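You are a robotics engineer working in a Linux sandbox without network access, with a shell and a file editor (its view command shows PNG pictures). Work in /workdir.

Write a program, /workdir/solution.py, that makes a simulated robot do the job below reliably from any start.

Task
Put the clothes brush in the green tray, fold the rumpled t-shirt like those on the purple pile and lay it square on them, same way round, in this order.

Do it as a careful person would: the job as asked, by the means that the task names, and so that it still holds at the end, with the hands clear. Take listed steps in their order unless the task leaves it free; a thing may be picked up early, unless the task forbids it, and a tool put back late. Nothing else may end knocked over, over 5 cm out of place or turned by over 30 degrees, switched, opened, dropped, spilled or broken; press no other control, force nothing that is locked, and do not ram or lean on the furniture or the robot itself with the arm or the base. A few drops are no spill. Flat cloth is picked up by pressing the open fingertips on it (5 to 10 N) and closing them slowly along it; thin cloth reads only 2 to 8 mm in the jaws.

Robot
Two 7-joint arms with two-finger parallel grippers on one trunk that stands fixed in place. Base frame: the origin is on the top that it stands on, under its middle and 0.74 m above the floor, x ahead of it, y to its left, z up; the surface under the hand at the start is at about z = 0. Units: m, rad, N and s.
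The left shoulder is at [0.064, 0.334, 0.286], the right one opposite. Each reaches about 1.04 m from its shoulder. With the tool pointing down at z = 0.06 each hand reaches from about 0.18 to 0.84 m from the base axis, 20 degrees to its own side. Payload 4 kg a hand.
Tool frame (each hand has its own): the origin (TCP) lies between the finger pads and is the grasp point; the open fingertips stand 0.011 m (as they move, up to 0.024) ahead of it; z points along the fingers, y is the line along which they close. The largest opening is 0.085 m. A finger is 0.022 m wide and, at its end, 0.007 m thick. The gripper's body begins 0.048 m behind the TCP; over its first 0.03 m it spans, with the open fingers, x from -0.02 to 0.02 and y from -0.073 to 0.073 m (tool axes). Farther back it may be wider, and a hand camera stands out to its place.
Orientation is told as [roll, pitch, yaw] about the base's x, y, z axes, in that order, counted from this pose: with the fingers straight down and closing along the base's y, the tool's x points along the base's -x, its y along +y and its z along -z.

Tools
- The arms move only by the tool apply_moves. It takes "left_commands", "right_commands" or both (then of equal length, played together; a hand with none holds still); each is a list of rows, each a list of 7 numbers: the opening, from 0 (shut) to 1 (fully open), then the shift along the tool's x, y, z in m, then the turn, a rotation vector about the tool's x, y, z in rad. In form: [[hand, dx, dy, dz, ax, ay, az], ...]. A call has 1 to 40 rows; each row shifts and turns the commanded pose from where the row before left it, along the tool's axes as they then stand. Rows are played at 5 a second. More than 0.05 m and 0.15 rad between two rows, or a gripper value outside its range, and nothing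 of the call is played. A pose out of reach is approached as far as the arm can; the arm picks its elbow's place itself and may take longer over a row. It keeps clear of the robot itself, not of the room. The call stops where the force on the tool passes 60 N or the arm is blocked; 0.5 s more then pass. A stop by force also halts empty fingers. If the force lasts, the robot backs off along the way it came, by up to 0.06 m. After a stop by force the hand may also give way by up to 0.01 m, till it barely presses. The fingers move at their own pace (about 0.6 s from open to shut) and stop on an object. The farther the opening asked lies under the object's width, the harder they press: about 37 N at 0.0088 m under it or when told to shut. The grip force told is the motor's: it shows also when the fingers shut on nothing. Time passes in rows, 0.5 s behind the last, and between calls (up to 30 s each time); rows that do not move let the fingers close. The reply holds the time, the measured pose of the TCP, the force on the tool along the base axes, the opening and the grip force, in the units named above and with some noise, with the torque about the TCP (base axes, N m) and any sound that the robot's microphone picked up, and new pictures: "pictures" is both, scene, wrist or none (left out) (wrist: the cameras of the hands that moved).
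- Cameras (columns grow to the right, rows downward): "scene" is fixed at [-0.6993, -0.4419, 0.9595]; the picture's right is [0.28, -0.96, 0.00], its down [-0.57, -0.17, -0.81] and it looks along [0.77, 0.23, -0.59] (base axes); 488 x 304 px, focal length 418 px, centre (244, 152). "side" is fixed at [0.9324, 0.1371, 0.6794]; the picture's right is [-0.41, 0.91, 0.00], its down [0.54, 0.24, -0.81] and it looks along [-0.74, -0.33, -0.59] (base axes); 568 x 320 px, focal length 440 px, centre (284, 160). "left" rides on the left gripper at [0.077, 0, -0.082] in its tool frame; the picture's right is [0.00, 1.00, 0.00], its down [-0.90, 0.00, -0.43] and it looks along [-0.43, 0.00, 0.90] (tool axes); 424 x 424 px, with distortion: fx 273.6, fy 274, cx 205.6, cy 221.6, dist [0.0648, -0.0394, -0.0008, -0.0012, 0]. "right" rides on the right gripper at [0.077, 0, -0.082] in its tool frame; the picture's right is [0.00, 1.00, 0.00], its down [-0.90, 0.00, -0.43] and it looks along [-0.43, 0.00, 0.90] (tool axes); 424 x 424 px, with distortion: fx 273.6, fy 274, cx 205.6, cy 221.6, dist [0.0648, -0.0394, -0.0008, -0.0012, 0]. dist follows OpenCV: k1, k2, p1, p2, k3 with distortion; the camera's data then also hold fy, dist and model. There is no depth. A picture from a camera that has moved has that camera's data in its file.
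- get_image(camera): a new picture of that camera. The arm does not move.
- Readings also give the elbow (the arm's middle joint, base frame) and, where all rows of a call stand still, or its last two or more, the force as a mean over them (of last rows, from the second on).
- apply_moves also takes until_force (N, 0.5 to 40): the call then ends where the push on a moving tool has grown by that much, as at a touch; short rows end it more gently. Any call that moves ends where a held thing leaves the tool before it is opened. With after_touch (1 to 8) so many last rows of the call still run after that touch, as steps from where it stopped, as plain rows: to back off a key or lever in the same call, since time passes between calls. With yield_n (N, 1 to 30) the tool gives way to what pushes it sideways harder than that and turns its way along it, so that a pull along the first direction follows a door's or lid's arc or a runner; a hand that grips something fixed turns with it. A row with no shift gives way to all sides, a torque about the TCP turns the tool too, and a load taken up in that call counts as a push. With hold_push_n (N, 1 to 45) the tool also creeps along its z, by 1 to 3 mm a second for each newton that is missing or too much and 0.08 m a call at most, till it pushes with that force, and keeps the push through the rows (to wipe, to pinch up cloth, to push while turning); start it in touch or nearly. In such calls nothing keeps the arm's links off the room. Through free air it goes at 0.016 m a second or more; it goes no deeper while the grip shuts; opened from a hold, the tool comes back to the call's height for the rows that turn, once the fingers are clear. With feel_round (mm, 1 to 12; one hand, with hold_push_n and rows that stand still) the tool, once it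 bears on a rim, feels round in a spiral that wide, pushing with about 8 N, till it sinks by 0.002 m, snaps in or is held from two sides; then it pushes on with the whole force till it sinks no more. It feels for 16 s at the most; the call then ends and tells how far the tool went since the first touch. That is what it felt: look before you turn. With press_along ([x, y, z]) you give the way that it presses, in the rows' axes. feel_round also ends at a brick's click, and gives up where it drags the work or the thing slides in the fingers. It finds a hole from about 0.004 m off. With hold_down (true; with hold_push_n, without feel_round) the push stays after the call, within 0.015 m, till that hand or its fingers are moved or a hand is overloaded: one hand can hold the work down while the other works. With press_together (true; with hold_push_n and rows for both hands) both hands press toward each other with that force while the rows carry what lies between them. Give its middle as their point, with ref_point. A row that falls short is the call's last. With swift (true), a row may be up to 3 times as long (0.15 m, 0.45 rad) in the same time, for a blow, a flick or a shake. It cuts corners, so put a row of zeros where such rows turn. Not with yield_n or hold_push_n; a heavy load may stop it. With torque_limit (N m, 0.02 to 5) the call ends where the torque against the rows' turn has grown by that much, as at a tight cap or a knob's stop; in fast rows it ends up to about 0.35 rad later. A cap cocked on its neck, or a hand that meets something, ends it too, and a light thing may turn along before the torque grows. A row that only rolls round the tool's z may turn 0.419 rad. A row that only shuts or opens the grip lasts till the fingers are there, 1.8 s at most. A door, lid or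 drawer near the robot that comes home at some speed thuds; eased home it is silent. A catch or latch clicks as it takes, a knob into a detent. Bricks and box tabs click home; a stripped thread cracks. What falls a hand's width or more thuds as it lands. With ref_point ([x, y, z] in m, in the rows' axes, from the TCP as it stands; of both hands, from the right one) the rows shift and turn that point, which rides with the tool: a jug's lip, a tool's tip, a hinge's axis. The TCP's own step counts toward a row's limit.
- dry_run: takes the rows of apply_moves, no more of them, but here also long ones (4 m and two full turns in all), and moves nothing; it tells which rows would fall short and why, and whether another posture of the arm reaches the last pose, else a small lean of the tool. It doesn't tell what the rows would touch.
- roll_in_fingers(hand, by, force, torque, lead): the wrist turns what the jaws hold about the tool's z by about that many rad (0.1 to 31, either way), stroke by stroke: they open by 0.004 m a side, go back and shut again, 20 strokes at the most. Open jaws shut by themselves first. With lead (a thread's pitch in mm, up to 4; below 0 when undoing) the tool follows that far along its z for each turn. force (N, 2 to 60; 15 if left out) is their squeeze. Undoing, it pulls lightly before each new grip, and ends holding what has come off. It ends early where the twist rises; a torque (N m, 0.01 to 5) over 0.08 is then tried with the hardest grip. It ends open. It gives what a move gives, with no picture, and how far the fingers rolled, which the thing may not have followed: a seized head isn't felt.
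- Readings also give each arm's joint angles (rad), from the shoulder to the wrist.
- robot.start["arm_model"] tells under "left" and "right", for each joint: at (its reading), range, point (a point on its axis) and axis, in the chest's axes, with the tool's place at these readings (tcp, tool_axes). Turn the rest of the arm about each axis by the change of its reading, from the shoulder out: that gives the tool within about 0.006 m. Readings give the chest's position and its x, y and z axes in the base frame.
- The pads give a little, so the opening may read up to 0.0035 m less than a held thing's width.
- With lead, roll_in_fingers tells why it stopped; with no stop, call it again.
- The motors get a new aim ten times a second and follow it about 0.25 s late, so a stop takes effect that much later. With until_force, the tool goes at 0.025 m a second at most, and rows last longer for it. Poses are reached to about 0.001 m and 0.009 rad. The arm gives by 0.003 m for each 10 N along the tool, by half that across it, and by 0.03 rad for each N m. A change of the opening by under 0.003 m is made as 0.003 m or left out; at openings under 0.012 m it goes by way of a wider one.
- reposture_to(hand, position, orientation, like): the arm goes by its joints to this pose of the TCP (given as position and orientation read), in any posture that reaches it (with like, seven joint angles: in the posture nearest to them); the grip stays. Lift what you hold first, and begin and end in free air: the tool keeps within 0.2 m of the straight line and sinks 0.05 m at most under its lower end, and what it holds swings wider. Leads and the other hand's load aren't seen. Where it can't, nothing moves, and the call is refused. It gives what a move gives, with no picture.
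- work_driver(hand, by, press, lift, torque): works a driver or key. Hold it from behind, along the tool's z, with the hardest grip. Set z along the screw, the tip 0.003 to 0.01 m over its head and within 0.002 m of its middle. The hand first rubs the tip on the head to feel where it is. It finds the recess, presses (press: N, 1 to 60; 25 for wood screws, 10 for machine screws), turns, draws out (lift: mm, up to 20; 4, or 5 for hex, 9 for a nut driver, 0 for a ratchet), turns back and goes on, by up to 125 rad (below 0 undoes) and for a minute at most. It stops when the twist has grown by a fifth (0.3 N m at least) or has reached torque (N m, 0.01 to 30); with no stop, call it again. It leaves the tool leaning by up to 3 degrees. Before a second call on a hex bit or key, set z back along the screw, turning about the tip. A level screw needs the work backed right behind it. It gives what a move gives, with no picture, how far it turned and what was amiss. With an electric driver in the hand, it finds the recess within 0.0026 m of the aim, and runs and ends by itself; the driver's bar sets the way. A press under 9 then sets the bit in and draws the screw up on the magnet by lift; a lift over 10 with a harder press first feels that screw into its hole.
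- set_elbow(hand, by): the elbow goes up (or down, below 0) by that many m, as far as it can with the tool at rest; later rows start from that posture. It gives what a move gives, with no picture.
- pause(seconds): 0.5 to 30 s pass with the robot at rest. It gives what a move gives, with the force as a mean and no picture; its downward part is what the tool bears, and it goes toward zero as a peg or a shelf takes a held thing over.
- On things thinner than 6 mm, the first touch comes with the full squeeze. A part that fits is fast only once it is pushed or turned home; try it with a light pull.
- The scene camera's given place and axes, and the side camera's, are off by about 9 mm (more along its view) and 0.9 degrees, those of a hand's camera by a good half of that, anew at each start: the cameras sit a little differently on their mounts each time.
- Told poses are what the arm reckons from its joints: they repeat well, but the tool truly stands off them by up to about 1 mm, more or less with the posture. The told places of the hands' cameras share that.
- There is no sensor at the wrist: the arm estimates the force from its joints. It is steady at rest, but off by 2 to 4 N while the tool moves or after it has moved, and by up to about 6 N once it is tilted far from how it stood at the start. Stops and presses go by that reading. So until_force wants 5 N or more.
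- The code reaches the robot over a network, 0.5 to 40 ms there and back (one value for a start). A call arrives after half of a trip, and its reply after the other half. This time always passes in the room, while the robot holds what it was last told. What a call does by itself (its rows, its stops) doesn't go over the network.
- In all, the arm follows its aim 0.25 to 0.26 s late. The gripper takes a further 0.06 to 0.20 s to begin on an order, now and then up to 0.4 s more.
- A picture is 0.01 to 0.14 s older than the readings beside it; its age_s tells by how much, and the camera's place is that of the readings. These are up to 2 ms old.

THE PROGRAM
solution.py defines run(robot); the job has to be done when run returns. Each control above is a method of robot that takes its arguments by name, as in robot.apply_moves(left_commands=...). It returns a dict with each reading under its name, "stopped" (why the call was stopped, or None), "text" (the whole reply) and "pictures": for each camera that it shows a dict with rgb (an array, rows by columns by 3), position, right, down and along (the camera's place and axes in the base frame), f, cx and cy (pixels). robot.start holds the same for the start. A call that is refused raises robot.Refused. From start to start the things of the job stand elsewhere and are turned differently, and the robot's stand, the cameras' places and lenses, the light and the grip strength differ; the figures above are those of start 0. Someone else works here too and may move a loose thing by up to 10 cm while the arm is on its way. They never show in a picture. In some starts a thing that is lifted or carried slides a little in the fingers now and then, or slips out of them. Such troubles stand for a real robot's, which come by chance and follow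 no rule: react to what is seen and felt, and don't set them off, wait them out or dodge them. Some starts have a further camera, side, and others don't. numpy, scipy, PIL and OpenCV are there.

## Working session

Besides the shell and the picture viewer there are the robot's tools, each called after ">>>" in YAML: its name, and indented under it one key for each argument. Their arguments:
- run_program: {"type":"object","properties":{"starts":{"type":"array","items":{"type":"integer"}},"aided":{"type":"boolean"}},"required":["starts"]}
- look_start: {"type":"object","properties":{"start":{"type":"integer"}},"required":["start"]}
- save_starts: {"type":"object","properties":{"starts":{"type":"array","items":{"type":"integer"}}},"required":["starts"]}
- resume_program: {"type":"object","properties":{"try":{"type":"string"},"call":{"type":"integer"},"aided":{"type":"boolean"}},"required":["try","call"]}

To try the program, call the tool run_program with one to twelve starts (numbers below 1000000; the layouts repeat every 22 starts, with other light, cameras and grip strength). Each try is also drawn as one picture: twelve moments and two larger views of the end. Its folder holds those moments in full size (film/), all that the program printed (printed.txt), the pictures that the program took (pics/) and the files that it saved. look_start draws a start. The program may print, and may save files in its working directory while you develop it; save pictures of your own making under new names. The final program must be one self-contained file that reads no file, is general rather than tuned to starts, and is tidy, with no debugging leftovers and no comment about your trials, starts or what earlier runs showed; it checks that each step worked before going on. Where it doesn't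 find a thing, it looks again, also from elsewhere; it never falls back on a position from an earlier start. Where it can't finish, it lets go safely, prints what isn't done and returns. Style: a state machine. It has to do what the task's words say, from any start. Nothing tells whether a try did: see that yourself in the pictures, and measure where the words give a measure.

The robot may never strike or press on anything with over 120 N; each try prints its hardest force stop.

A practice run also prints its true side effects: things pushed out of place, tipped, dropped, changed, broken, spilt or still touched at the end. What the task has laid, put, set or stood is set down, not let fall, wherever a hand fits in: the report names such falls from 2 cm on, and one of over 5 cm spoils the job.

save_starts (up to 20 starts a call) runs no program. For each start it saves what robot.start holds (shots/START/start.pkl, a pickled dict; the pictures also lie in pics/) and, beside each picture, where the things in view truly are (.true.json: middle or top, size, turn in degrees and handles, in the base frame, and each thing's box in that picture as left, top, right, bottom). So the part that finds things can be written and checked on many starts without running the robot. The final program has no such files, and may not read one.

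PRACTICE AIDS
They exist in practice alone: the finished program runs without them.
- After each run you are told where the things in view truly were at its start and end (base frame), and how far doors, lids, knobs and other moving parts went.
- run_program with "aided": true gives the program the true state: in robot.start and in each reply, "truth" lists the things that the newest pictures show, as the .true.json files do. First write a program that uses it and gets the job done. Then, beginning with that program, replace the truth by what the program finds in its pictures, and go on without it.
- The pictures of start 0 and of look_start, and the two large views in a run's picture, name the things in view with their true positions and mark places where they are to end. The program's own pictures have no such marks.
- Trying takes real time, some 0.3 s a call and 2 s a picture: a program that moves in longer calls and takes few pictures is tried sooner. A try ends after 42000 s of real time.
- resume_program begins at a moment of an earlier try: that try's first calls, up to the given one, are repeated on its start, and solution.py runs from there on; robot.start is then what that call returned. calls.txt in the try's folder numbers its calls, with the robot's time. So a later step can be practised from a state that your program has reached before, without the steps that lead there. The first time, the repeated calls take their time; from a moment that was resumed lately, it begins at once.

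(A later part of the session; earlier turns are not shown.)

```bash
cd /workdir && cat dev/src/60_job.py
```

```text
# ----------------------------------------------------------------------------- the job

class Job:
    """The state machine. Each state is a method that does its step and returns the next state."""

    STEPS = "put the brush in the green tray", "fold the t-shirt", "lay it on the pile"
    MAX_SETBACKS, MAX_PINCHES = 20, 60

    def __init__(self, robot):
        self.site = Site()
        self.arms = Arms(robot, self.site)
        self.eyes = Eyes(robot, self.arms)
        self.to_do = list(self.STEPS)
        self.fallback = self.survey
        self.surveys = self.setbacks = self.pinches = 0
        self.brush = self.brush_hand = self.brush_tilt = None
        self.expected = None  # points where the shirt should be
        self.held_at = []  # where the hands last let go of it
        self.laid, self.face = None, 0  # how they laid it out, and its upper side: 1 the front, -1 the back, 0 unknown
        self.cloth = self.lies = self.lie = self.ready = self.strip = self.strategy = None
        self.hangs, self.first_side, self.first_folds = [], 0, 0
        self.pile_print, self.pile_mask, self.over_pile = None, None, False

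    def run(self):
        state = self.survey
        while state and self.setbacks <= self.MAX_SETBACKS:
            try:
                state = state()
            except (Setback, ValueError, IndexError) as setback:  # the last two: an outline that can't be measured
                print(f"{state.__name__}: {setback}")
                self.setbacks += 1
                self.let_go()
                state = self.fallback
        self.let_go()
        try:
            self.arms.travel({})
        except Setback as setback:
            print(f"The arms stay where they are: {setback}")
        print("Not done: " + "; ".join(self.to_do) if self.to_do else "Done.")

    # ------------------------------------------------------------------------- finding things

    def survey(self):
        """Look all round, and find the table and the things on it."""
        self.fallback = self.survey
        views = self.eyes.survey((0.3, 0.37, 0.25)[self.surveys % 3])
        self.surveys += 1
        self.site.chart(views)
        within = self.site.within()
        pile, tray = pick_out_pile(views, within), find_tray(views, within)
        if pile is None or tray is None:
            raise Setback("the pile or the tray was not found")
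        self.site.arrange(pile, tray)
        shirt, _ = self.shirt_in(views)
        self.expected, self.strategy = GRID[self.site.room > 0 if shirt is None else shirt], None
        if len(self.to_do) < 3:
            return self.inspect
        self.brush = (find_brush(views, pile.mask(0.06), PILE_HEIGHT + BRUSH_HEIGHT)
                      or find_brush(views, self.site.within(-0.01), BRUSH_HEIGHT))
        if self.brush is None:
            raise Setback("the brush was not found")
        return self.take_brush

    def follow_moves(self, view):
        """Note it if this view shows the pile or the tray in a new place."""
        pile, tray = self.site.pile, self.site.tray
        labels = view.from_above(PILE_HEIGHT)
        if np.mean(labels[pile.mask(-0.015)] == TABLE) > 0.15 and np.mean(labels[pile.mask(0.03)] == UNSEEN) < 0.2:
            moved, misfit = find_pile([view], pile.centre)
            pile = moved if misfit < 0.009 else pile
        tray = find_tray([view], self.site.within()) or tray
        if abs(pile.centre - self.site.pile.centre) + abs(tray.centre - self.site.tray.centre) > 0.012:
            self.site.arrange(pile, tray)
            self.strategy = None

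    def shirt_in(self, views):
        """The shirt's silhouette in these views (or None), and the labels that it was cut from."""
        labels = np.zeros(GRID.shape, np.uint8)
        for view in views:
            seen = np.where(view.shadow(self.site.pile, PILE_HEIGHT), UNSEEN, view.from_above(0.004))
            labels = np.where(labels == UNSEEN, seen, labels)
        found = patches(solid((labels == PURPLE) & self.site.within(0.012)), 0.012)
        return (found[0] if found else None), labels

    def see_shirt(self):
        """Look until the whole shirt has been seen."""
        views, wanted = [], self.expected
        never_seen = self.site.room < 0.012
        for _ in range(3):
            views.append(self.eyes.look(wanted, unlike=views))
            self.follow_moves(views[-1])
            shirt, labels = self.shirt_in(views)
            blind = (labels == UNSEEN) & ~never_seen & (True if shirt is None else outside(shirt) < 0.012)
            if area(blind) < 2e-4:
                break
            wanted = GRID[blind]
        if shirt is None:
            self.fallback, self.over_pile = self.take_off if self.over_pile else self.survey, False
            raise Setback("the shirt was not found")
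        self.over_pile = False
        self.cloth = Cloth(shirt, (outside(shirt) < -0.012) & np.isin(labels, (TABLE, ELSE)), labels == UNSEEN)
        self.expected = self.cloth.points
        return self.cloth

    def check_beneath(self, hand, mask, kinds, height, around):
        """Before going down: make sure that a thing is still where it was, and nothing else has come."""
        labels = self.eyes.view(hand).from_above(height)
        near, distance = (np.abs(GRID - around) < 0.09) & (labels != UNSEEN), outside(mask)
        inside, beside = near & (distance < -0.008), near & (distance > 0.02) & (self.site.room > 0.03)
        if np.isin(labels[inside], (TABLE, FLOOR)).sum() > 0.4 * inside.sum() + 10 \
                or np.isin(labels[beside], kinds).sum() > 0.25 * beside.sum() + 20:
            raise Setback("something has been moved")

    # ------------------------------------------------------------------------- the brush

    def see_brush(self):
        """The brush from close by, and the height of its back."""
        views = []
        for height in (0.46, 0.66):
            views.insert(0, self.eyes.look(self.brush.corners(0.03 * height / 0.2), height, unlike=views))
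            self.follow_moves(views[0])
            for top in (PILE_HEIGHT + BRUSH_HEIGHT, BRUSH_HEIGHT):
                within = self.site.within(-0.01) if top == BRUSH_HEIGHT else self.site.pile.mask(0.1)
                brush = find_brush(views, within, top)
                if brush and (top == BRUSH_HEIGHT or at(self.site.pile.mask(), brush.centre)):
                    self.brush = brush
                    return brush, top
        self.fallback = self.survey
        raise Setback("the brush was not found")

    def brush_in_tray(self):
        return at(self.site.tray.mask(-0.002), self.brush.corners(-0.004)).all()

    def aim_at_brush(self, hand, top):
        """From just above it: the sideways shift that centres the fingers on the brush."""
        brush, seen = self.brush, self.eyes.view(hand).from_above(top)
        wood = np.isin(seen, WOODEN) & brush.mask(0.02)
        if area(wood) > 5e-4:
            shift = 1j * brush.along * np.median(cross(brush.along, GRID[wood] - brush.centre))
            if wood[replace(brush, centre=brush.centre + shift).mask(-0.006) & (seen != UNSEEN)].mean() > 0.7:
                return shift
        raise Setback("the brush has been moved")

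    def take_brush(self):
        self.fallback = self.take_brush
        brush, top = self.see_brush()
        if self.brush_in_tray():
            return self.check_brush
        height = top - 0.009
        hand, self.brush_tilt, axes = plan_brush(self.site, brush, height)
        self.brush_hand = hand
        self.arms.travel({hand: (xyz(brush.centre, height + 0.1), axes)}, 0.072)
        self.arms.follow(self.arms.straight({hand: xyz(self.aim_at_brush(hand, top), -0.06)}, 0.03))
        self.arms.play(self.arms.straight({hand: [0, 0, -0.04]}, 0.02), until_force=8)
        self.arms.set_fingers([hand], 0.022)
        self.arms.follow(self.arms.straight({hand: [0, 0, 0.24 - height]}))
        if not 0.028 < self.arms.width(hand) < 0.052:
            raise Setback("the brush is not in the fingers")
        return self.place_brush

    def place_brush(self):
        hand = self.brush_hand
        for _ in range(3):
            tray = self.site.tray
            cost, axes = plan_into_tray(self.site, hand, self.brush_tilt)
            if cost >= UNFIT:
                raise Setback("the tray is out of reach")
            self.arms.travel({hand: (xyz(tray.centre, 0.24), axes)})
            self.brush = replace(self.brush, centre=tray.centre)
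            self.arms.follow(self.arms.straight({hand: [0, 0, -0.1]}))
            labels = self.eyes.view(hand).from_above(TRAY_HEIGHT / 2)
            if area((labels == GREEN) & ~tray.mask(0.018) & tray.mask(0.15)) < 5e-4 \
                    and area((labels == TABLE) & tray.mask(-0.018)) < 5e-4:
                break
            self.arms.rise([hand], 0.24)
            self.follow_moves(self.eyes.look(tray.corners(0.1)))
        else:
            raise Setback("the tray was not found under the brush")
        self.arms.follow(self.arms.straight({hand: [0, 0, -0.08]}, 0.025))
        self.arms.play(self.arms.straight({hand: [0, 0, -0.038]}, 0.02), until_force=5)
        self.arms.set_fingers([hand], 0.062)
        self.arms.rise([hand])
        return self.check_brush

    def check_brush(self):
        self.see_brush()
        if not self.brush_in_tray():
            raise Setback("the brush is not in the tray")
        return self.inspect

    # ------------------------------------------------------------------------- handling cloth

    def pinch(self, plan, thick=False, opening=0.04):
        """Go to a plan's first points, press the fingertips on the cloth there, and close them."""
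        if plan.cost >= UNFIT:
            raise Setback("the shirt cannot be reached for this step")
        arms, low = self.arms, plan.part(1)
        self.pinches, self.laid, self.face = self.pinches + 1, None, 0
        arms.travel(plan.part(0), opening)
        for hand, (position, _) in low.items():
            if position[2] < PILE_HEIGHT:
                self.check_beneath(hand, self.cloth.mask, (PURPLE, GREEN), 0.015 if thick else 0.005, flat(position))
        last = 0.04 if thick else 0.03
        arms.trace({hand: ([position + [0, 0, last]], [axes]) for hand, (position, axes) in low.items()}, 0.035)
        if thick:
            arms.play(arms.straight(dict.fromkeys(low, [0, 0, -last]), rows=2), until_force=8)
        else:
            arms.follow({hand: (position + np.outer([0.016, 0.007, 0], [0, 0, 1]), [axes] * 3)
                         for hand, (position, axes) in low.items()})
        self.stroke(low, 0.0, 0.002)
        self.check_grip(low)

    def stroke(self, hands, opening, rise):
        """Move the fingers slowly along the cloth to this opening, while the hands rise so far."""
        self.arms.follow(self.arms.straight(dict.fromkeys(hands, [0, 0, rise]), rows=5),
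                         {hand: np.linspace(self.arms.opening[hand], opening, 6)[1:] for hand in hands})

    def check_grip(self, hands):
        if not all(self.arms.holds(hand) for hand in hands):
            raise Setback("the cloth is not in the fingers")

    def carry(self, paths, step):
        self.arms.trace(paths, step)
        self.check_grip(paths)

    def release(self, plan):
        """Let go, stroke the pinched pleat out forwards, and take the hands away."""
        arms, hands = self.arms, list(plan.paths)
        self.held_at = [flat(arms.pose[hand][0]) for hand in hands]
        arms.set_fingers(hands, 0.024)
        arms.trace(plan.part(slice(-2, -1)), 0.016)
        arms.trace({hand: ([positions[-2] + [0, 0, 0.04], positions[-1]], axes[-2:])
                    for hand, (positions, axes) in plan.paths.items()}, 0.045)

    def lay(self, plan, thick=False, stretch=0.0):
        """Hang the shirt up and lay it out; two hands first pull it taut, by `stretch` at most."""
        arms, top = self.arms, LIFT_ROWS + 1
        self.pinch(plan, thick)
        self.expected = plan.lands
        if len(plan.paths) == 2:
            slack = (0.045 + stretch / 2) * np.clip((np.arange(len(plan.paths["left"][0])) - 1) / LIFT_ROWS, 0, 1)
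            self.carry(plan.widened(-slack).part(slice(2, top + 1)), 0.07)
            line = flat(plan.paths["left"][0][top] - plan.paths["right"][0][top])
            pull = xyz(unit(line) * (0.045 + stretch) / 2, 0)
            arms.play(arms.straight({"left": pull, "right": -pull}, 0.01), until_force=5)
            self.check_grip(HANDS)
            plan = plan.widened(abs(flat(arms.pose["left"][0] - arms.pose["right"][0])) - abs(line) - 0.008)
        else:
            self.carry(plan.part(slice(2, top + 1)), 0.08)
        self.carry(plan.part(slice(top, -2)), 0.055)
        self.release(plan)

    def let_go(self):
        """Set down what the hands hold on a free part of the table, open them and lift them clear."""
        arms = self.arms
        for attempt in (self.carry_aside, self.set_down, lambda: arms.set_fingers(HANDS, 0.06),
                        lambda: arms.rise(HANDS, 0.2)):
            try:
                attempt()
            except Setback as setback:
                print(f"letting go: {setback}")

    def carry_aside(self):
        """If a hand is up with a load, take it to where the table is free."""
        arms = self.arms
        loaded = [hand for hand in HANDS if arms.holds(hand) and arms.pose[hand][0][2] > 0.095]
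        if not loaded:
            return
        hand = min(loaded, key=lambda hand: abs(abs(flat(arms.pose[hand][0]) - BASE[hand]) - 0.45))
        arms.set_fingers([OTHER[hand]], 0.06)
        (position, axes), places = arms.pose[hand], GRID[::4, ::4][self.site.room[::4, ::4] > 0]
        turned = turn_about(2, np.angle((places - BASE[hand]) / (flat(position) - BASE[hand]))) @ axes
        best = np.argmin(at(self.site.ease[hand] + ramp(self.site.room, 0.2, 0.1), places) + np.abs(places - flat(position))
                         + posture(hand, xyz(places, 0.3), turned)[1])
        place = places[best]
        arms.travel({hand: (xyz(place, 0.3), turned[best])})
        self.expected, self.held_at = Box(place, 1, 0.3, 0.3).corners(), []
        if len(self.to_do) == 3:
            self.brush = replace(self.brush, centre=place)

    def set_down(self):
        arms = self.arms
        heights = {hand: arms.pose[hand][0][2] for hand in HANDS if arms.holds(hand)}
        if heights and min(heights.values()) > 0.04:
            arms.play(arms.straight(dict.fromkeys(heights, [0, 0, min(0.14 - min(heights.values()), 0)]), 0.03))
            arms.play(arms.straight({hand: [0, 0, 0.027 - arms.pose[hand][0][2]] for hand in heights}), until_force=6)

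    # ------------------------------------------------------------------------- spreading the shirt

    def inspect(self):
        """See how the shirt lies, and choose what to do with it."""
        self.fallback = self.inspect
        self.to_do = list(self.STEPS[1:])
        cloth = self.see_shirt()
        self.ready = {side: lie for side in (1, -1) if (lie := cloth.ready_side(side))}
        if not self.planner().has_room():
            print("No room was found to fold the shirt in.")
            return self.survey if self.surveys < 3 else None
        if self.pinches > self.MAX_PINCHES:
            print("The shirt could not be got to lie flat.")
            return None
        return self.fold_first if self.ready and self.first_folds < 3 else self.make_out

    def make_out(self):
        """Find the shirt's parts in its silhouette, or else from how it was laid."""
        cloth, self.first_folds = self.cloth, 0
        plain, misfit = fit_lie(cloth.mask, creased=False)
        self.lies = [cloth.trunk_lie(MIDDLE, plain.spread(MIDDLE), plain.turn)]
        if not (misfit < 0.024 and cloth.is_flat(self.lies[0], 1) and cloth.is_flat(self.lies[0], -1)):
            creased, creased_misfit = fit_lie(cloth.mask, creased=True)
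            lie, misfit = (creased, creased_misfit) if creased_misfit < 0.8 * misfit else (plain, misfit)
            self.lies = [lie] if misfit < 0.016 else []
            if self.laid and area(cloth.mask) > 0.7 * area(OFF_SHIRT < 0):
                self.lies.insert(int(misfit < 0.012), cloth.trunk_lie(MIDDLE, self.laid.spread(MIDDLE), self.laid.turn))
        if self.lies:
            return self.spread
        return self.open_strip if len(self.held_at) == 1 else self.draw_out

    def planner(self):
        self.strategy = self.strategy or Strategy(self.site)
        return self.strategy

    def draw_out(self):
        """Lift the shirt by the corner farthest from where it was last held, and lay it out long."""
        cloth, held, self.hangs = self.cloth, self.held_at or [self.cloth.middle], []
        far = {tip: off_segment(tip, held[0], held[-1]) for tip in cloth.tips()}
        grips = [replace(cloth.tip_grip(tip), doubt=30 * (max(far.values()) - far[tip])) for tip in far]
        plan = plan_draw_out(self.site, cloth.middle, grips)
        if plan.cost >= UNFIT:
            inner = GRID[outside(cloth.mask) < -0.012]
            ease = np.min([at(self.site.ease[hand], inner) for hand in HANDS], 0)
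            plan = plan_draw_out(self.site, cloth.middle, [Grip(inner[ease.argmin()], 1)])
        self.lay(plan, thick=True)
        return self.inspect

    def open_strip(self):
        """Take a strip by both its ends, so that it unrolls."""
        tips = self.cloth.tips()
        ends = max(((a, b) for a in tips for b in tips), key=lambda pair: abs(pair[0] - pair[1]))
        if abs(ends[0] - ends[1]) < NECK.imag:
            return self.draw_out
        plan = plan_open_strip(self.site, self.cloth, [self.cloth.tip_grip(tip) for tip in ends])
        if plan.cost >= UNFIT:
            return self.draw_out
        self.lay(plan, stretch=0.07)
        return self.inspect

    def spread(self):
        """Take the shirt by two known parts, and lay it out flat, in the end face up."""
        for self.lie in self.lies:
            face = self.cloth.face(self.lie) or self.face
            hang, plan = self.planner().plan_hang(self.cloth, self.lie, face, self.hangs)
            if plan.cost < UNFIT:
                self.hangs.append(hang)
                self.lay(plan, stretch=0.004 if Strategy.kind(hang) == ("hem", "hem") else 0.015)
                self.laid, turned_over = self.strategy.outcome(hang, plan.lay)
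                self.face = -face if turned_over else face
                return self.inspect
        return self.draw_out

    # ------------------------------------------------------------------------- folding

    def start_over(self, reason):
        print(f"Spreading the shirt again: {reason}")
        self.held_at = []
        return self.inspect

    def fold_first(self):
        """Hang the shirt from one side's crease, and lay it with that side beneath where it can be stacked from."""
        self.first_side, plan = self.planner().plan_first_fold(self.cloth, self.ready)
        if plan.cost >= 1.5 * HARDEST_FOLD:
            if len(self.ready) == 2:
                self.strategy.learn(self.ready[1], plan.cost)
            return self.make_out
        self.first_folds += 1
        self.pinch(plan)
        self.expected = plan.lands
        self.carry(plan.part(slice(2, -7)), 0.045)
        self.carry(plan.part(slice(-7, -2)), 0.03)
        self.release(plan)
        return self.check_first

    def check_first(self):
        self.fallback = self.check_first
        cloth = self.see_shirt()
        self.lie = cloth.ready_side(-self.first_side)
        if not self.lie or not cloth.is_folded(self.lie, self.first_side):
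            return self.start_over("the first side fold is off")
        return self.fold_second

    def fold_second(self):
        """Fold the other side under, where the shirt lies."""
        grips = self.cloth.crease_grips(self.lie, -self.first_side, last=True)
        plan = plan_second_fold(self.site, grips["foot"].point, grips["yoke"].point, -self.first_side)
        if plan.cost >= UNFIT:
            return self.start_over("the second side cannot be reached")
        self.pinch(plan)
        self.carry(plan.part(slice(2, -2)), 0.03)
        self.release(plan)
        return self.check_strip

    def check_strip(self):
        self.fallback = self.check_strip
        self.strip = self.see_shirt().neat_strip(1j * self.lie.turn)
        return self.stack if self.strip else self.start_over("the side folds are off")

    # ------------------------------------------------------------------------- stacking

    def see_pile(self):
        views = []
        for height in (0.5, 0.6):
            views.insert(0, self.eyes.look(self.site.pile.corners(0.03), height, unlike=views))
            pile, misfit = find_pile(views, self.site.pile.centre)
            self.pile_print = print_on(pile, merged(views, PILE_HEIGHT))
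            if misfit < 0.007 and self.pile_print is not None:
                aside = cross(pile.along, self.pile_print - pile.centre) - EMBLEM_ASIDE  # side faces mislead the outline
                self.site.arrange(replace(pile, centre=pile.centre + 1j * pile.along * aside), self.site.tray)
                self.pile_mask = stack_in(views[0], pile) & pile.mask(0.03)
                return
        self.fallback = self.survey
        raise Setback("the pile was not found")

    def holds_all_layers(self):
        return min(map(self.arms.width, HANDS)) > 0.0042

    def stack(self):
        """Lift the strip by its cross fold, and lay it on the pile."""
        self.see_pile()
        strip = self.strip
        plan = plan_stack(self.site, strip.centre + strip.along * (strip.length / 2 - CHEST), strip.along)
        if plan.cost >= UNFIT:
            return self.start_over("the folded shirt cannot be reached")
        self.pinch(plan, opening=0.052)
        if not self.holds_all_layers():
            self.stroke(HANDS, 0.06, -0.0035)
            self.stroke(HANDS, 0.0, 0.002)
        if not self.holds_all_layers():
            raise Setback("only the top of the folded shirt is in the fingers")
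        self.over_pile = True
        self.carry(plan.part(slice(2, -2)), 0.035)
        self.release(plan)
        self.to_do = list(self.STEPS[2:])
        return self.check_stack

    def check_stack(self):
        """Nothing may stick out beyond the pile, and the print has to be where the pile's was."""
        self.fallback, pile = self.check_stack, self.site.pile
        view = self.eyes.look(pile.corners(0.03), 0.5)
        stack, emblem = stack_in(view, pile), print_on(pile, view.from_above(PILE_HEIGHT + 0.024))
        sticking_out = stack & ~pile.mask(0.016) & (outside(self.pile_mask) > 0.004)
        width = np.ptp(np.quantile(cross(pile.along, GRID[stack]), [0.001, 0.999]))
        shift = np.inf if emblem is None else (emblem - self.pile_print) / pile.along
        if sticking_out.sum() < 5 and width < PILE_WIDTH + 0.025 and abs(shift) < 0.035 and abs(shift.imag) < 0.018:
            self.to_do = []
            return None
        print("The shirt does not lie neatly on the pile.")
        return self.take_off if self.pinches < self.MAX_PINCHES - 15 else None

    def take_off(self):
        """Lift the shirt off the pile by its middle, to fold it again."""
        self.fallback, pile = self.inspect, self.site.pile
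        grips = [Grip(pile.centre - 0.03 * pile.along, pile.along * turn, PILE_HEIGHT + 0.004) for turn in (1, 1j)]
        self.over_pile, self.expected = True, GRID[self.site.room > 0.1]
        self.lay(plan_draw_out(self.site, pile.centre, grips), thick=True)
        return self.inspect


def run(robot):
    Job(robot).run()
```

```bash
cd /workdir && cat dev/src/10_geometry.py dev/src/20_arms.py
```

```text
"""Put the clothes brush in the green tray, then fold the t-shirt and lay it on its pile.

Points and directions on the table are complex numbers, x + iy in the base frame.
The job itself is the state machine `Job` at the end of this file.
"""
from dataclasses import dataclass, replace

import cv2
import numpy as np
from scipy import ndimage, stats
from scipy.spatial.transform import Rotation, Slerp


class Setback(Exception):
    """A step did not work out; the job lets go, looks again and carries on."""


# ----------------------------------------------------------------------------- plane geometry

CELL = 0.004
CORNER = -0.5 - 1.1j
GRID = CORNER + CELL * (np.arange(400)[:, None] + 1j * np.arange(550))


def unit(z):
    return z / np.maximum(np.abs(z), 1e-9)


def dot(a, b):
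    return (np.conj(a) * b).real


def cross(a, b):
    """Positive where b points to the left of a."""
    return (np.conj(a) * b).imag


def mirror(z, point, along):
    return point + along ** 2 * np.conj(z - point)


def off_segment(z, a, b):
    share = np.clip(dot(b - a, z - a) / np.maximum(np.abs(b - a) ** 2, 1e-9), 0, 1)
    return np.abs(z - a - share * (b - a))


def ramp(value, good, bad):
    """A cost that is 0 up to `good` and passes 1 at `bad`."""
    return np.clip((value - good) / (bad - good), 0, None) ** 2


def xyz(z, height):
    return np.stack(np.broadcast_arrays(np.real(z), np.imag(z), height), -1)


def flat(position):
    return position[..., 0] + 1j * position[..., 1]


def cell(z):
    index = (np.asarray(z) - CORNER) / CELL + (0.5 + 0.5j)
    return (np.clip(index.real, 0, GRID.shape[0] - 1).astype(int),
            np.clip(index.imag, 0, GRID.shape[1] - 1).astype(int))


def at(field, z):
    return field[cell(z)]


def between_cells(field, z):
    index = (z - CORNER) / CELL
    return ndimage.map_coordinates(field, [index.real, index.imag], order=1, mode="nearest")


def outside(mask):
    """Signed distance to the mask's edge, negative within it."""
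    def depth(region):
        steps = cv2.distanceTransform(region.astype(np.uint8), cv2.DIST_L2, cv2.DIST_MASK_PRECISE)
        return np.clip(steps - 0.5, 0, 500) * CELL
    return depth(~mask) - depth(mask)


def drawn(polygon):
    """The cells whose centres lie in the polygon."""
    index = (polygon - CORNER) / CELL
    low = np.maximum(np.floor([index.real.min(), index.imag.min()]), 0).astype(int)
    high = np.maximum(np.ceil([index.real.max(), index.imag.max()]) + 1, 0).astype(int)
    window = slice(low[0], high[0]), slice(low[1], high[1])
    spokes = polygon[:, None, None] - GRID[window]
    mask = np.zeros(GRID.shape, bool)
    mask[window] = np.abs(np.angle(np.roll(spokes, -1, 0) * np.conj(spokes)).sum(0)) > np.pi
    return mask


def opened(mask, radius):
    return outside(outside(mask) < -radius) < radius


def closed(mask, radius):
    return ~opened(~mask, radius)


def area(mask):
    return mask.sum() * CELL ** 2


def patches(mask, least):
    """The connected parts of a mask that have at least this area, largest first."""
    labels, _ = ndimage.label(mask)
    sizes = np.bincount(labels.ravel())[1:] * CELL ** 2
    return [labels == k + 1 for k in np.argsort(-sizes) if sizes[k] >= least]


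def border(mask):
    contours, _ = cv2.findContours(mask.astype(np.uint8), cv2.RETR_EXTERNAL, cv2.CHAIN_APPROX_NONE)
    contour = max(contours, key=len)[:, 0]
    return GRID[contour[:, 1], contour[:, 0]]


def hull(points):
    """The convex hull, anticlockwise."""
    return points[cv2.convexHull(np.float32(xyz(points, 0)[:, :2]), returnPoints=False)[:, 0]]


def spaced(polygon, count):
    """So many points, evenly spread round a closed polygon."""
    ring = np.append(polygon, polygon[0])
    way = np.append(0, np.cumsum(np.abs(np.diff(ring))))
    return np.interp(np.arange(count) * way[-1] / count, way, ring)


@dataclass
class Box:
    """A rectangle on the table; `along` is the unit direction of its length."""
    centre: complex
    along: complex
    length: float
    width: float

    @classmethod
    def around(cls, mask):
        centre, size, degrees = cv2.minAreaRect(np.float32(xyz(GRID[mask], 0)[:, :2]))
        along = np.exp(1j * np.radians(degrees + (0 if size[0] > size[1] else 90)))
        return cls(complex(*centre), along, max(size) + CELL / 2, min(size) + CELL / 2)

    def corners(self, margin=0.0):
        ends, sides = np.array([1, 1, -1, -1]), np.array([-1j, 1j, 1j, -1j])
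        return self.centre + self.along * (ends * (self.length / 2 + margin) + sides * (self.width / 2 + margin))

    def mask(self, margin=0.0):
        return drawn(self.corners(margin))


def minimise(cost, guesses, spread, keep=6, rounds=16, trials=48):
    """Refine the best guesses (rows of parameters) by a shrinking random search."""
    rng = np.random.default_rng(0)
    best = guesses[np.argsort(cost(guesses))[:keep]]
    for scale in np.geomspace(1, 0.06, rounds):
        steps = rng.normal(size=(len(best), trials, len(spread))) * scale * np.asarray(spread)
        steps[:, 0] = 0
        tried = best[:, None] + steps
        costs = cost(tried.reshape(-1, len(spread))).reshape(len(best), trials)
        best = tried[np.arange(len(best)), costs.argmin(1)]
    costs = costs.min(1)
    return best[costs.argmin()], costs.min()


# ----------------------------------------------------------------------------- the arms

HANDS = ("left", "right")
OTHER = {"left": "right", "right": "left"}
SIDE = {"left": 1, "right": -1}
BASE = {"left": 0.06 + 0.33j, "right": 0.06 - 0.33j}
JOINT_SIGNS = {"left": np.array([-1, 1, 1, 1, 1, 1, 1]), "right": np.array([1, 1, -1, 1, -1, 1, -1])}
SHOULDER_HEIGHT, UPPER_ARM, FOREARM, WRIST_TO_TCP = 0.2857, 0.4208, 0.3143, 0.3095
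FULL_OPENING, FINGER_WIDTH = 0.085, 0.022
CAMERA_IN_TOOL = np.array([0.077, 0, -0.082])
CAMERA_PITCH = 0.446
HALF_TURN = np.diag([-1.0, -1, 1])
POINTING_DOWN = np.diag([-1.0, 1, -1])
# Balls that cover the wrist, the gripper and its camera (tool frame), and the mast: x, y, z, radius.
HAND_BALLS = np.array([[0, 0, -0.24, 0.048], [0, 0, -0.17, 0.045], [-0.01, 0, -0.11, 0.046],
                       [0.055, 0.022, -0.155, 0.025], [0.055, -0.022, -0.155, 0.025], [0.08, 0, -0.095, 0.027],
                       [0, 0.04, -0.06, 0.03], [0, -0.04, -0.06, 0.03],
                       [0, 0.025, 0.005, 0.014], [0, -0.025, 0.005, 0.014]])
FINGER_BALLS = 2  # the last ones
MAST_BALLS = np.linspace([0, 0, 0.02, 0.052], [-0.15, 0, 0.9, 0.035], 14)


def turn_about(axis, angle):
    """Rotation matrices about x (0), y (1) or z (2)."""
    matrix = np.zeros(np.shape(angle) + (3, 3))
    i, j = (axis + 1) % 3, (axis + 2) % 3
    matrix[..., axis, axis] = 1
    matrix[..., i, i] = matrix[..., j, j] = np.cos(angle)
    matrix[..., j, i] = np.sin(angle)
    matrix[..., i, j] = -np.sin(angle)
    return matrix


def tool_axes(yaw, lean=0j):
    """Fingers down with the camera towards `yaw`, then tipped towards `lean` by its length."""
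    towards = np.angle(lean)
    return (turn_about(2, towards) @ turn_about(1, -np.abs(lean)) @ turn_about(2, yaw - towards)
            @ HALF_TURN @ POINTING_DOWN)


def angles_between(axes, other_axes):
    return np.arccos(np.clip(((axes * other_axes).sum((-1, -2)) - 1) / 2, -1, 1))


def forward(hand, joints):
    """Elbow, wrist, TCP and tool axes at these joint angles."""
    q = np.moveaxis(joints, -1, 0)
    axes = turn_about(2, q[0]) @ turn_about(1, q[1])
    elbow = xyz(BASE[hand], SHOULDER_HEIGHT) + UPPER_ARM * axes[..., 2]
    axes = axes @ turn_about(2, q[2]) @ turn_about(1, q[3])
    wrist = elbow + FOREARM * axes[..., 2]
    axes = axes @ turn_about(2, q[4]) @ turn_about(1, q[5]) @ turn_about(2, q[6]) @ HALF_TURN
    return elbow, wrist, wrist + WRIST_TO_TCP * axes[..., 2], axes


def posture(hand, position, axes):
    """Joint angles for a pose with the elbow up, and their strain: over 1 is out of reach."""
    wrist = position - WRIST_TO_TCP * axes[..., 2] - xyz(BASE[hand], SHOULDER_HEIGHT)
    reach = np.linalg.norm(wrist, axis=-1)
    swing = np.angle(flat(wrist))
    bend = np.arccos(np.clip((reach ** 2 - UPPER_ARM ** 2 - FOREARM ** 2) / (2 * UPPER_ARM * FOREARM), -1, 1))
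    lift = (np.arctan2(np.abs(flat(wrist)), wrist[..., 2])
            - np.arctan2(FOREARM * np.sin(bend), UPPER_ARM + FOREARM * np.cos(bend)))
    rest = turn_about(1, -lift - bend) @ turn_about(2, -swing) @ axes @ HALF_TURN
    twist = np.arctan2(rest[..., 1, 2], rest[..., 0, 2])
    nod = np.arccos(np.clip(rest[..., 2, 2], -1, 1))
    roll = np.arctan2(rest[..., 2, 1], -rest[..., 2, 0])
    strain = (ramp(reach, 0.70, 0.729) + ramp(reach, 0.29, 0.255) + ramp(np.abs(flat(wrist)), 0.1, 0.04)
              + ramp(np.abs(swing), 1.9, 2.6) + ramp(np.abs(twist), 1.0, 2.0) + ramp(nod, 1.78, 1.98)
              + ramp(nod, 0.45, 0.15) + ramp(np.abs(roll), 2.1, 2.8) + ramp(lift, -0.15, -0.6))
    return np.stack([swing, lift, 0 * swing, bend, twist, nod, roll], -1), strain


def lean_table():
    """The outward lean of the tool that an arm needs, by distance and height in centimetres."""
    distance, height, lean = np.meshgrid(np.arange(56) / 50, np.arange(41) / 50, np.linspace(-0.9, 1.5, 41),
                                         indexing="ij")
    _, strain = posture("left", xyz(BASE["left"] + distance, height), tool_axes(0.0, lean + 0j))
    best = lean[0, 0][(lean ** 2 + 2 * strain).argmin(-1)]
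    return ndimage.gaussian_filter(best, 0.8, mode="nearest")


LEAN_TABLE = lean_table()


def easy_lean(hand, point, height):
    outward = point - BASE[hand]
    return unit(outward) * ndimage.map_coordinates(LEAN_TABLE, [np.abs(outward) * 50, height * 50], order=1,
                                                   mode="nearest")


def through(keys, steps):
    """Rows that run evenly from each key row to the next, in so many steps for each."""
    keys = np.array(keys, float)
    return np.vstack([keys[:1]] + [np.linspace(a, b, n + 1)[1:] for a, b, n in zip(keys[:-1], keys[1:], steps)])


def body(hand, joints, slack=0.0):
    """Balls that cover an arm. `slack` allows for the elbow, whose place the arm picks itself."""
    elbow, wrist, tcp, axes = forward(hand, joints)
    shoulder = xyz(BASE[hand], SHOULDER_HEIGHT) + 0 * elbow
    play = slack * np.sin(joints[..., 3] / 2)
    links = [(shoulder * [1, 1, share], 0.05) for share in (0.1, 0.4, 0.7, 1)]
    links += [(shoulder + share * (elbow - shoulder), 0.052 + share * play) for share in (0.2, 0.4, 0.6, 0.8, 1)]
    links += [(wrist + share * (elbow - wrist), 0.05 + share * play) for share in (0.75, 0.5, 0.25, 0)]
    links += [(tcp + axes @ ball[:3], ball[3]) for ball in HAND_BALLS]
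    return np.stack([np.concatenate([centre, (radius + 0 * play)[..., None]], -1) for centre, radius in links], -2)


def gap_between(balls, other_balls):
    a, b = np.float32(balls[..., :, None, :]), np.float32(other_balls[..., None, :, :])
    squares = sum((a[..., k] - b[..., k]) ** 2 for k in range(3))
    return (np.sqrt(squares) - a[..., 3] - b[..., 3]).min((-1, -2))


def parked(hand):
    """A posture above the arm's own base, off to its side."""
    outward = np.exp(1j * SIDE[hand])
    return posture(hand, xyz(BASE[hand] + 0.3 * outward, 0.46), tool_axes(np.angle(outward), 0.35 * outward))[0]


RESTS = {hand: parked(hand) for hand in HANDS}


class Arms:
    """Plays paths of absolute poses, and keeps the arms off each other and off the site."""

    ELBOW_SLACK = 0.04

    def __init__(self, robot, site):
        self.robot, self.site, self.reply = robot, site, robot.start
        self.pose = {hand: self.measured(hand) for hand in HANDS}
        self.opening = {hand: self.width(hand) for hand in HANDS}
        self.chance = np.random.default_rng(0)

    def measured(self, hand):
        axes = Rotation.from_euler("xyz", self.reply[hand + "_orientation"]).as_matrix() @ POINTING_DOWN
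        return np.array(self.reply[hand + "_position"]), axes

    def joints(self, hand):
        return np.array(self.reply[hand + "_joint angles"]) * JOINT_SIGNS[hand]

    def width(self, hand):
        return self.reply[hand + "_grip_width"]

    def holds(self, hand):
        """Whether the fingers were told to shut and have something between them."""
        return self.opening[hand] < 0.027 and self.width(hand) > self.opening[hand] + 0.001

    def play(self, paths, opening=None, **options):
        """Follow {hand: (positions, axes)} with {hand: a width, or one for each row}; tell why it stopped."""
        count = len(next(iter(paths.values()))[0])
        for first in range(0, count, 40):
            commands = {}
            for hand, (positions, axes) in paths.items():
                widths = np.broadcast_to((opening or {}).get(hand, self.opening[hand]), count)
                rows = commands[hand + "_commands"] = []
                for k in range(first, min(first + 40, count)):
                    position, frame = self.pose[hand]
                    rows.append([min(float(widths[k]) / FULL_OPENING, 1.0),
                                 *(frame.T @ (positions[k] - position)).tolist(),
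                                 *Rotation.from_matrix(frame.T @ axes[k]).as_rotvec().tolist()])
                    self.pose[hand], self.opening[hand] = (positions[k], axes[k]), widths[k]
            missed = self.send(commands, options)
            if self.reply["stopped"]:
                return self.reply["stopped"]
            if missed > 0.025:
                return "a pose was out of reach"
        return None

    def send(self, commands, options):
        """Make one call, and return how far the hands ended from their aims."""
        try:
            self.reply = self.robot.apply_moves(**commands, **options)
        except self.robot.Refused as refusal:
            self.pose = {hand: self.measured(hand) for hand in HANDS}
            raise Setback(f"a move was refused ({refusal})") from refusal
        return self.note_misses()

    def note_misses(self):
        worst = 0.0
        for hand in HANDS:
            position, axes = self.measured(hand)
            missed = np.linalg.norm(position - self.pose[hand][0])
            if missed > 0.008 or angles_between(axes, self.pose[hand][1]) > 0.04 or self.reply["stopped"]:
                self.pose[hand] = position, axes
            worst = max(worst, missed)
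        return worst

    def follow(self, paths, opening=None, **options):
        """Like play, but a stop is a setback."""
        stopped = self.play(paths, opening, **options)
        if stopped:
            raise Setback(stopped)

    def straight(self, shifts, step=0.04, rows=1):
        """Paths that shift the hands by {hand: vector} without turning them."""
        rows = int(max([rows] + [np.ceil(np.linalg.norm(shift) / step) for shift in shifts.values()]))
        return {hand: (self.pose[hand][0] + np.arange(1, rows + 1)[:, None] / rows * np.asarray(shift),
                       [self.pose[hand][1]] * rows) for hand, shift in shifts.items()}

    def set_fingers(self, hands, width):
        self.follow(self.straight(dict.fromkeys(hands, np.zeros(3))), dict.fromkeys(hands, width))

    def evened(self, paths, step, turn):
        """Rows from where the hands are through {hand: (positions, axes)}, with at most this step and turn."""
        paths = {hand: [np.concatenate([[now], later]) for now, later in zip(self.pose[hand], path)]
                 for hand, path in paths.items()}
        effort = np.max([np.hypot(np.linalg.norm(np.diff(positions, axis=0), axis=1) / step,
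                                  angles_between(axes[1:], axes[:-1]) / turn) for positions, axes in paths.values()], 0)
        effort = np.append(0, np.cumsum(effort + 1e-6))
        moments = np.linspace(0, effort[-1], int(np.ceil(effort[-1])) + 1)[1:]
        return {hand: (np.stack([np.interp(moments, effort, column) for column in positions.T], -1),
                       Slerp(effort, Rotation.from_matrix(axes))(moments).as_matrix())
                for hand, (positions, axes) in paths.items()}

    def trace(self, paths, step=0.045, opening=None):
        """Run through {hand: (positions, axes)}. A row that falls a little short ends its call, but not the run."""
        swift = step > 0.045
        for _ in range(8):
            rows = self.evened(paths, step, 0.25 if swift else 0.135)
            stopped = self.play(rows, opening, swift=swift)
            if not stopped:
                return
            apart = sum(np.linalg.norm(positions - self.pose[hand][0], axis=1)
                        + 0.05 * angles_between(axes, self.pose[hand][1]) for hand, (positions, axes) in rows.items())
            done = apart.argmin() + 1
            if self.reply["stopped"] or apart.min() > 0.035 or done == len(apart):
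                break
            paths = {hand: (positions[done:], axes[done:]) for hand, (positions, axes) in rows.items()}
        raise Setback(stopped)

    def rise(self, hands, height=0.16):
        """Take the hands straight up to this height."""
        shifts = {hand: [0, 0, height - self.pose[hand][0][2]] for hand in hands
                  if self.pose[hand][0][2] < height - 0.01}
        if shifts:
            self.play(self.straight(shifts))

    def travel(self, goals, opening=FULL_OPENING):
        """Go through free air to {hand: (position, axes)}; a hand without a goal parks. Empty hands open."""
        ends = {hand: posture(hand, *goals[hand])[0] if hand in goals else RESTS[hand] for hand in HANDS}
        routes = []
        for first, second in OTHER.items():
            last = [(second, ends[second]), (first, ends[first])]
            routes += [last, [(first, RESTS[first])] + last, [(first, RESTS[first]), (second, RESTS[second])] + last]
        room, route = self.roomiest(routes)
        if room < 0:
            room, route = self.roomiest([[leg] + route for leg in self.ways_out() for route in routes[2::3]])
        if room < 0:
            raise Setback("there is no free way for the arms")
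        for hand, joints in route:
            self.swing(hand, joints)
        exact = {hand: ([position], [axes]) for hand, (position, axes) in goals.items()}
        if exact:
            self.trace(exact, opening={hand: opening for hand in goals if not self.holds(hand)})

    def roomiest(self, routes):
        return max(((self.room_on_the_way(route), route) for route in map(self.round_the_site, routes)),
                   key=lambda entry: min(entry[0], 0.03) - 0.002 * len(entry[1]))

    def ways_out(self):
        """First legs to try where an arm is hemmed in."""
        for hand in HANDS:
            joints = self.joints(hand) * [1, 1, 0, 1, 1, 1, 1]
            joints = joints + self.chance.normal(size=(600, 7)) * [0.6, 0.5, 0, 0.5, 0.4, 0.5, 0.4]
            again, strain = posture(hand, *forward(hand, joints)[2:])
            fit = (strain < 1) & (np.abs(again - joints).max(1) < 0.01) & (self.site.gap(body(hand, joints)) > 0.02)
            yield from ((hand, end) for end in [self.joints(hand), *joints[fit][:40]])

    def round_the_site(self, route):
        """The route with the arm drawn in for each leg that would otherwise sweep over something."""
        joints, legs = {hand: self.joints(hand) for hand in HANDS}, []
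        for hand, end in route:
            gaps = self.site.gap(body(hand, np.linspace(joints[hand], end, 16)))
            if gaps.min() < min(gaps[0], gaps[-1], 0.02) - 0.005:
                legs += [(hand, np.append(swing, RESTS[hand][1:])) for swing in (joints[hand][0], end[0])]
            legs.append((hand, end))
            joints[hand] = end
        return legs

    def room_on_the_way(self, route):
        """The least room that the arms have if their joints move evenly, one arm at a time."""
        joints, room = {hand: self.joints(hand) for hand in HANDS}, np.inf
        for hand, end in route:
            path, joints[hand] = np.linspace(joints[hand], end, 16), end
            balls = body(hand, path)
            gaps = np.min([gap_between(balls, body(OTHER[hand], joints[OTHER[hand]])), self.site.gap(balls),
                           forward(hand, path)[2][:, 2] - 0.07], 0)
            room = min(room, gaps[1:].min() - min(gaps[0] - 0.005, 0))
        return room

    def swing(self, hand, end):
        """Take one arm to a posture by its joints, in legs that are nearly straight."""
        start = self.joints(hand)
        if np.abs(end - start).max() < 0.05:
            return
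        way = forward(hand, np.linspace(start, end, 9))[2]
        bow = np.linalg.norm(way - np.linspace(way[0], way[-1], 9), axis=1).max()
        for joints in np.linspace(start, end, int(np.sqrt(bow / 0.14)) + 2)[1:]:
            position, axes = forward(hand, joints)[2:]
            try:
                self.reply = self.robot.reposture_to(
                    hand=hand, position=position.tolist(), like=(joints * JOINT_SIGNS[hand]).tolist(),
                    orientation=Rotation.from_matrix(axes @ POINTING_DOWN.T).as_euler("xyz").tolist())
            except self.robot.Refused:
                steps = int(np.abs(joints - self.joints(hand)).sum() / 0.1) + 2
                self.trace({hand: forward(hand, np.linspace(self.joints(hand), joints, steps)[1:])[2:]}, 0.06)
                continue
            self.pose[hand] = position, axes
            if self.note_misses() > 0.025 or self.reply["stopped"]:
                raise Setback(self.reply["stopped"] or "a posture was not reached")
```

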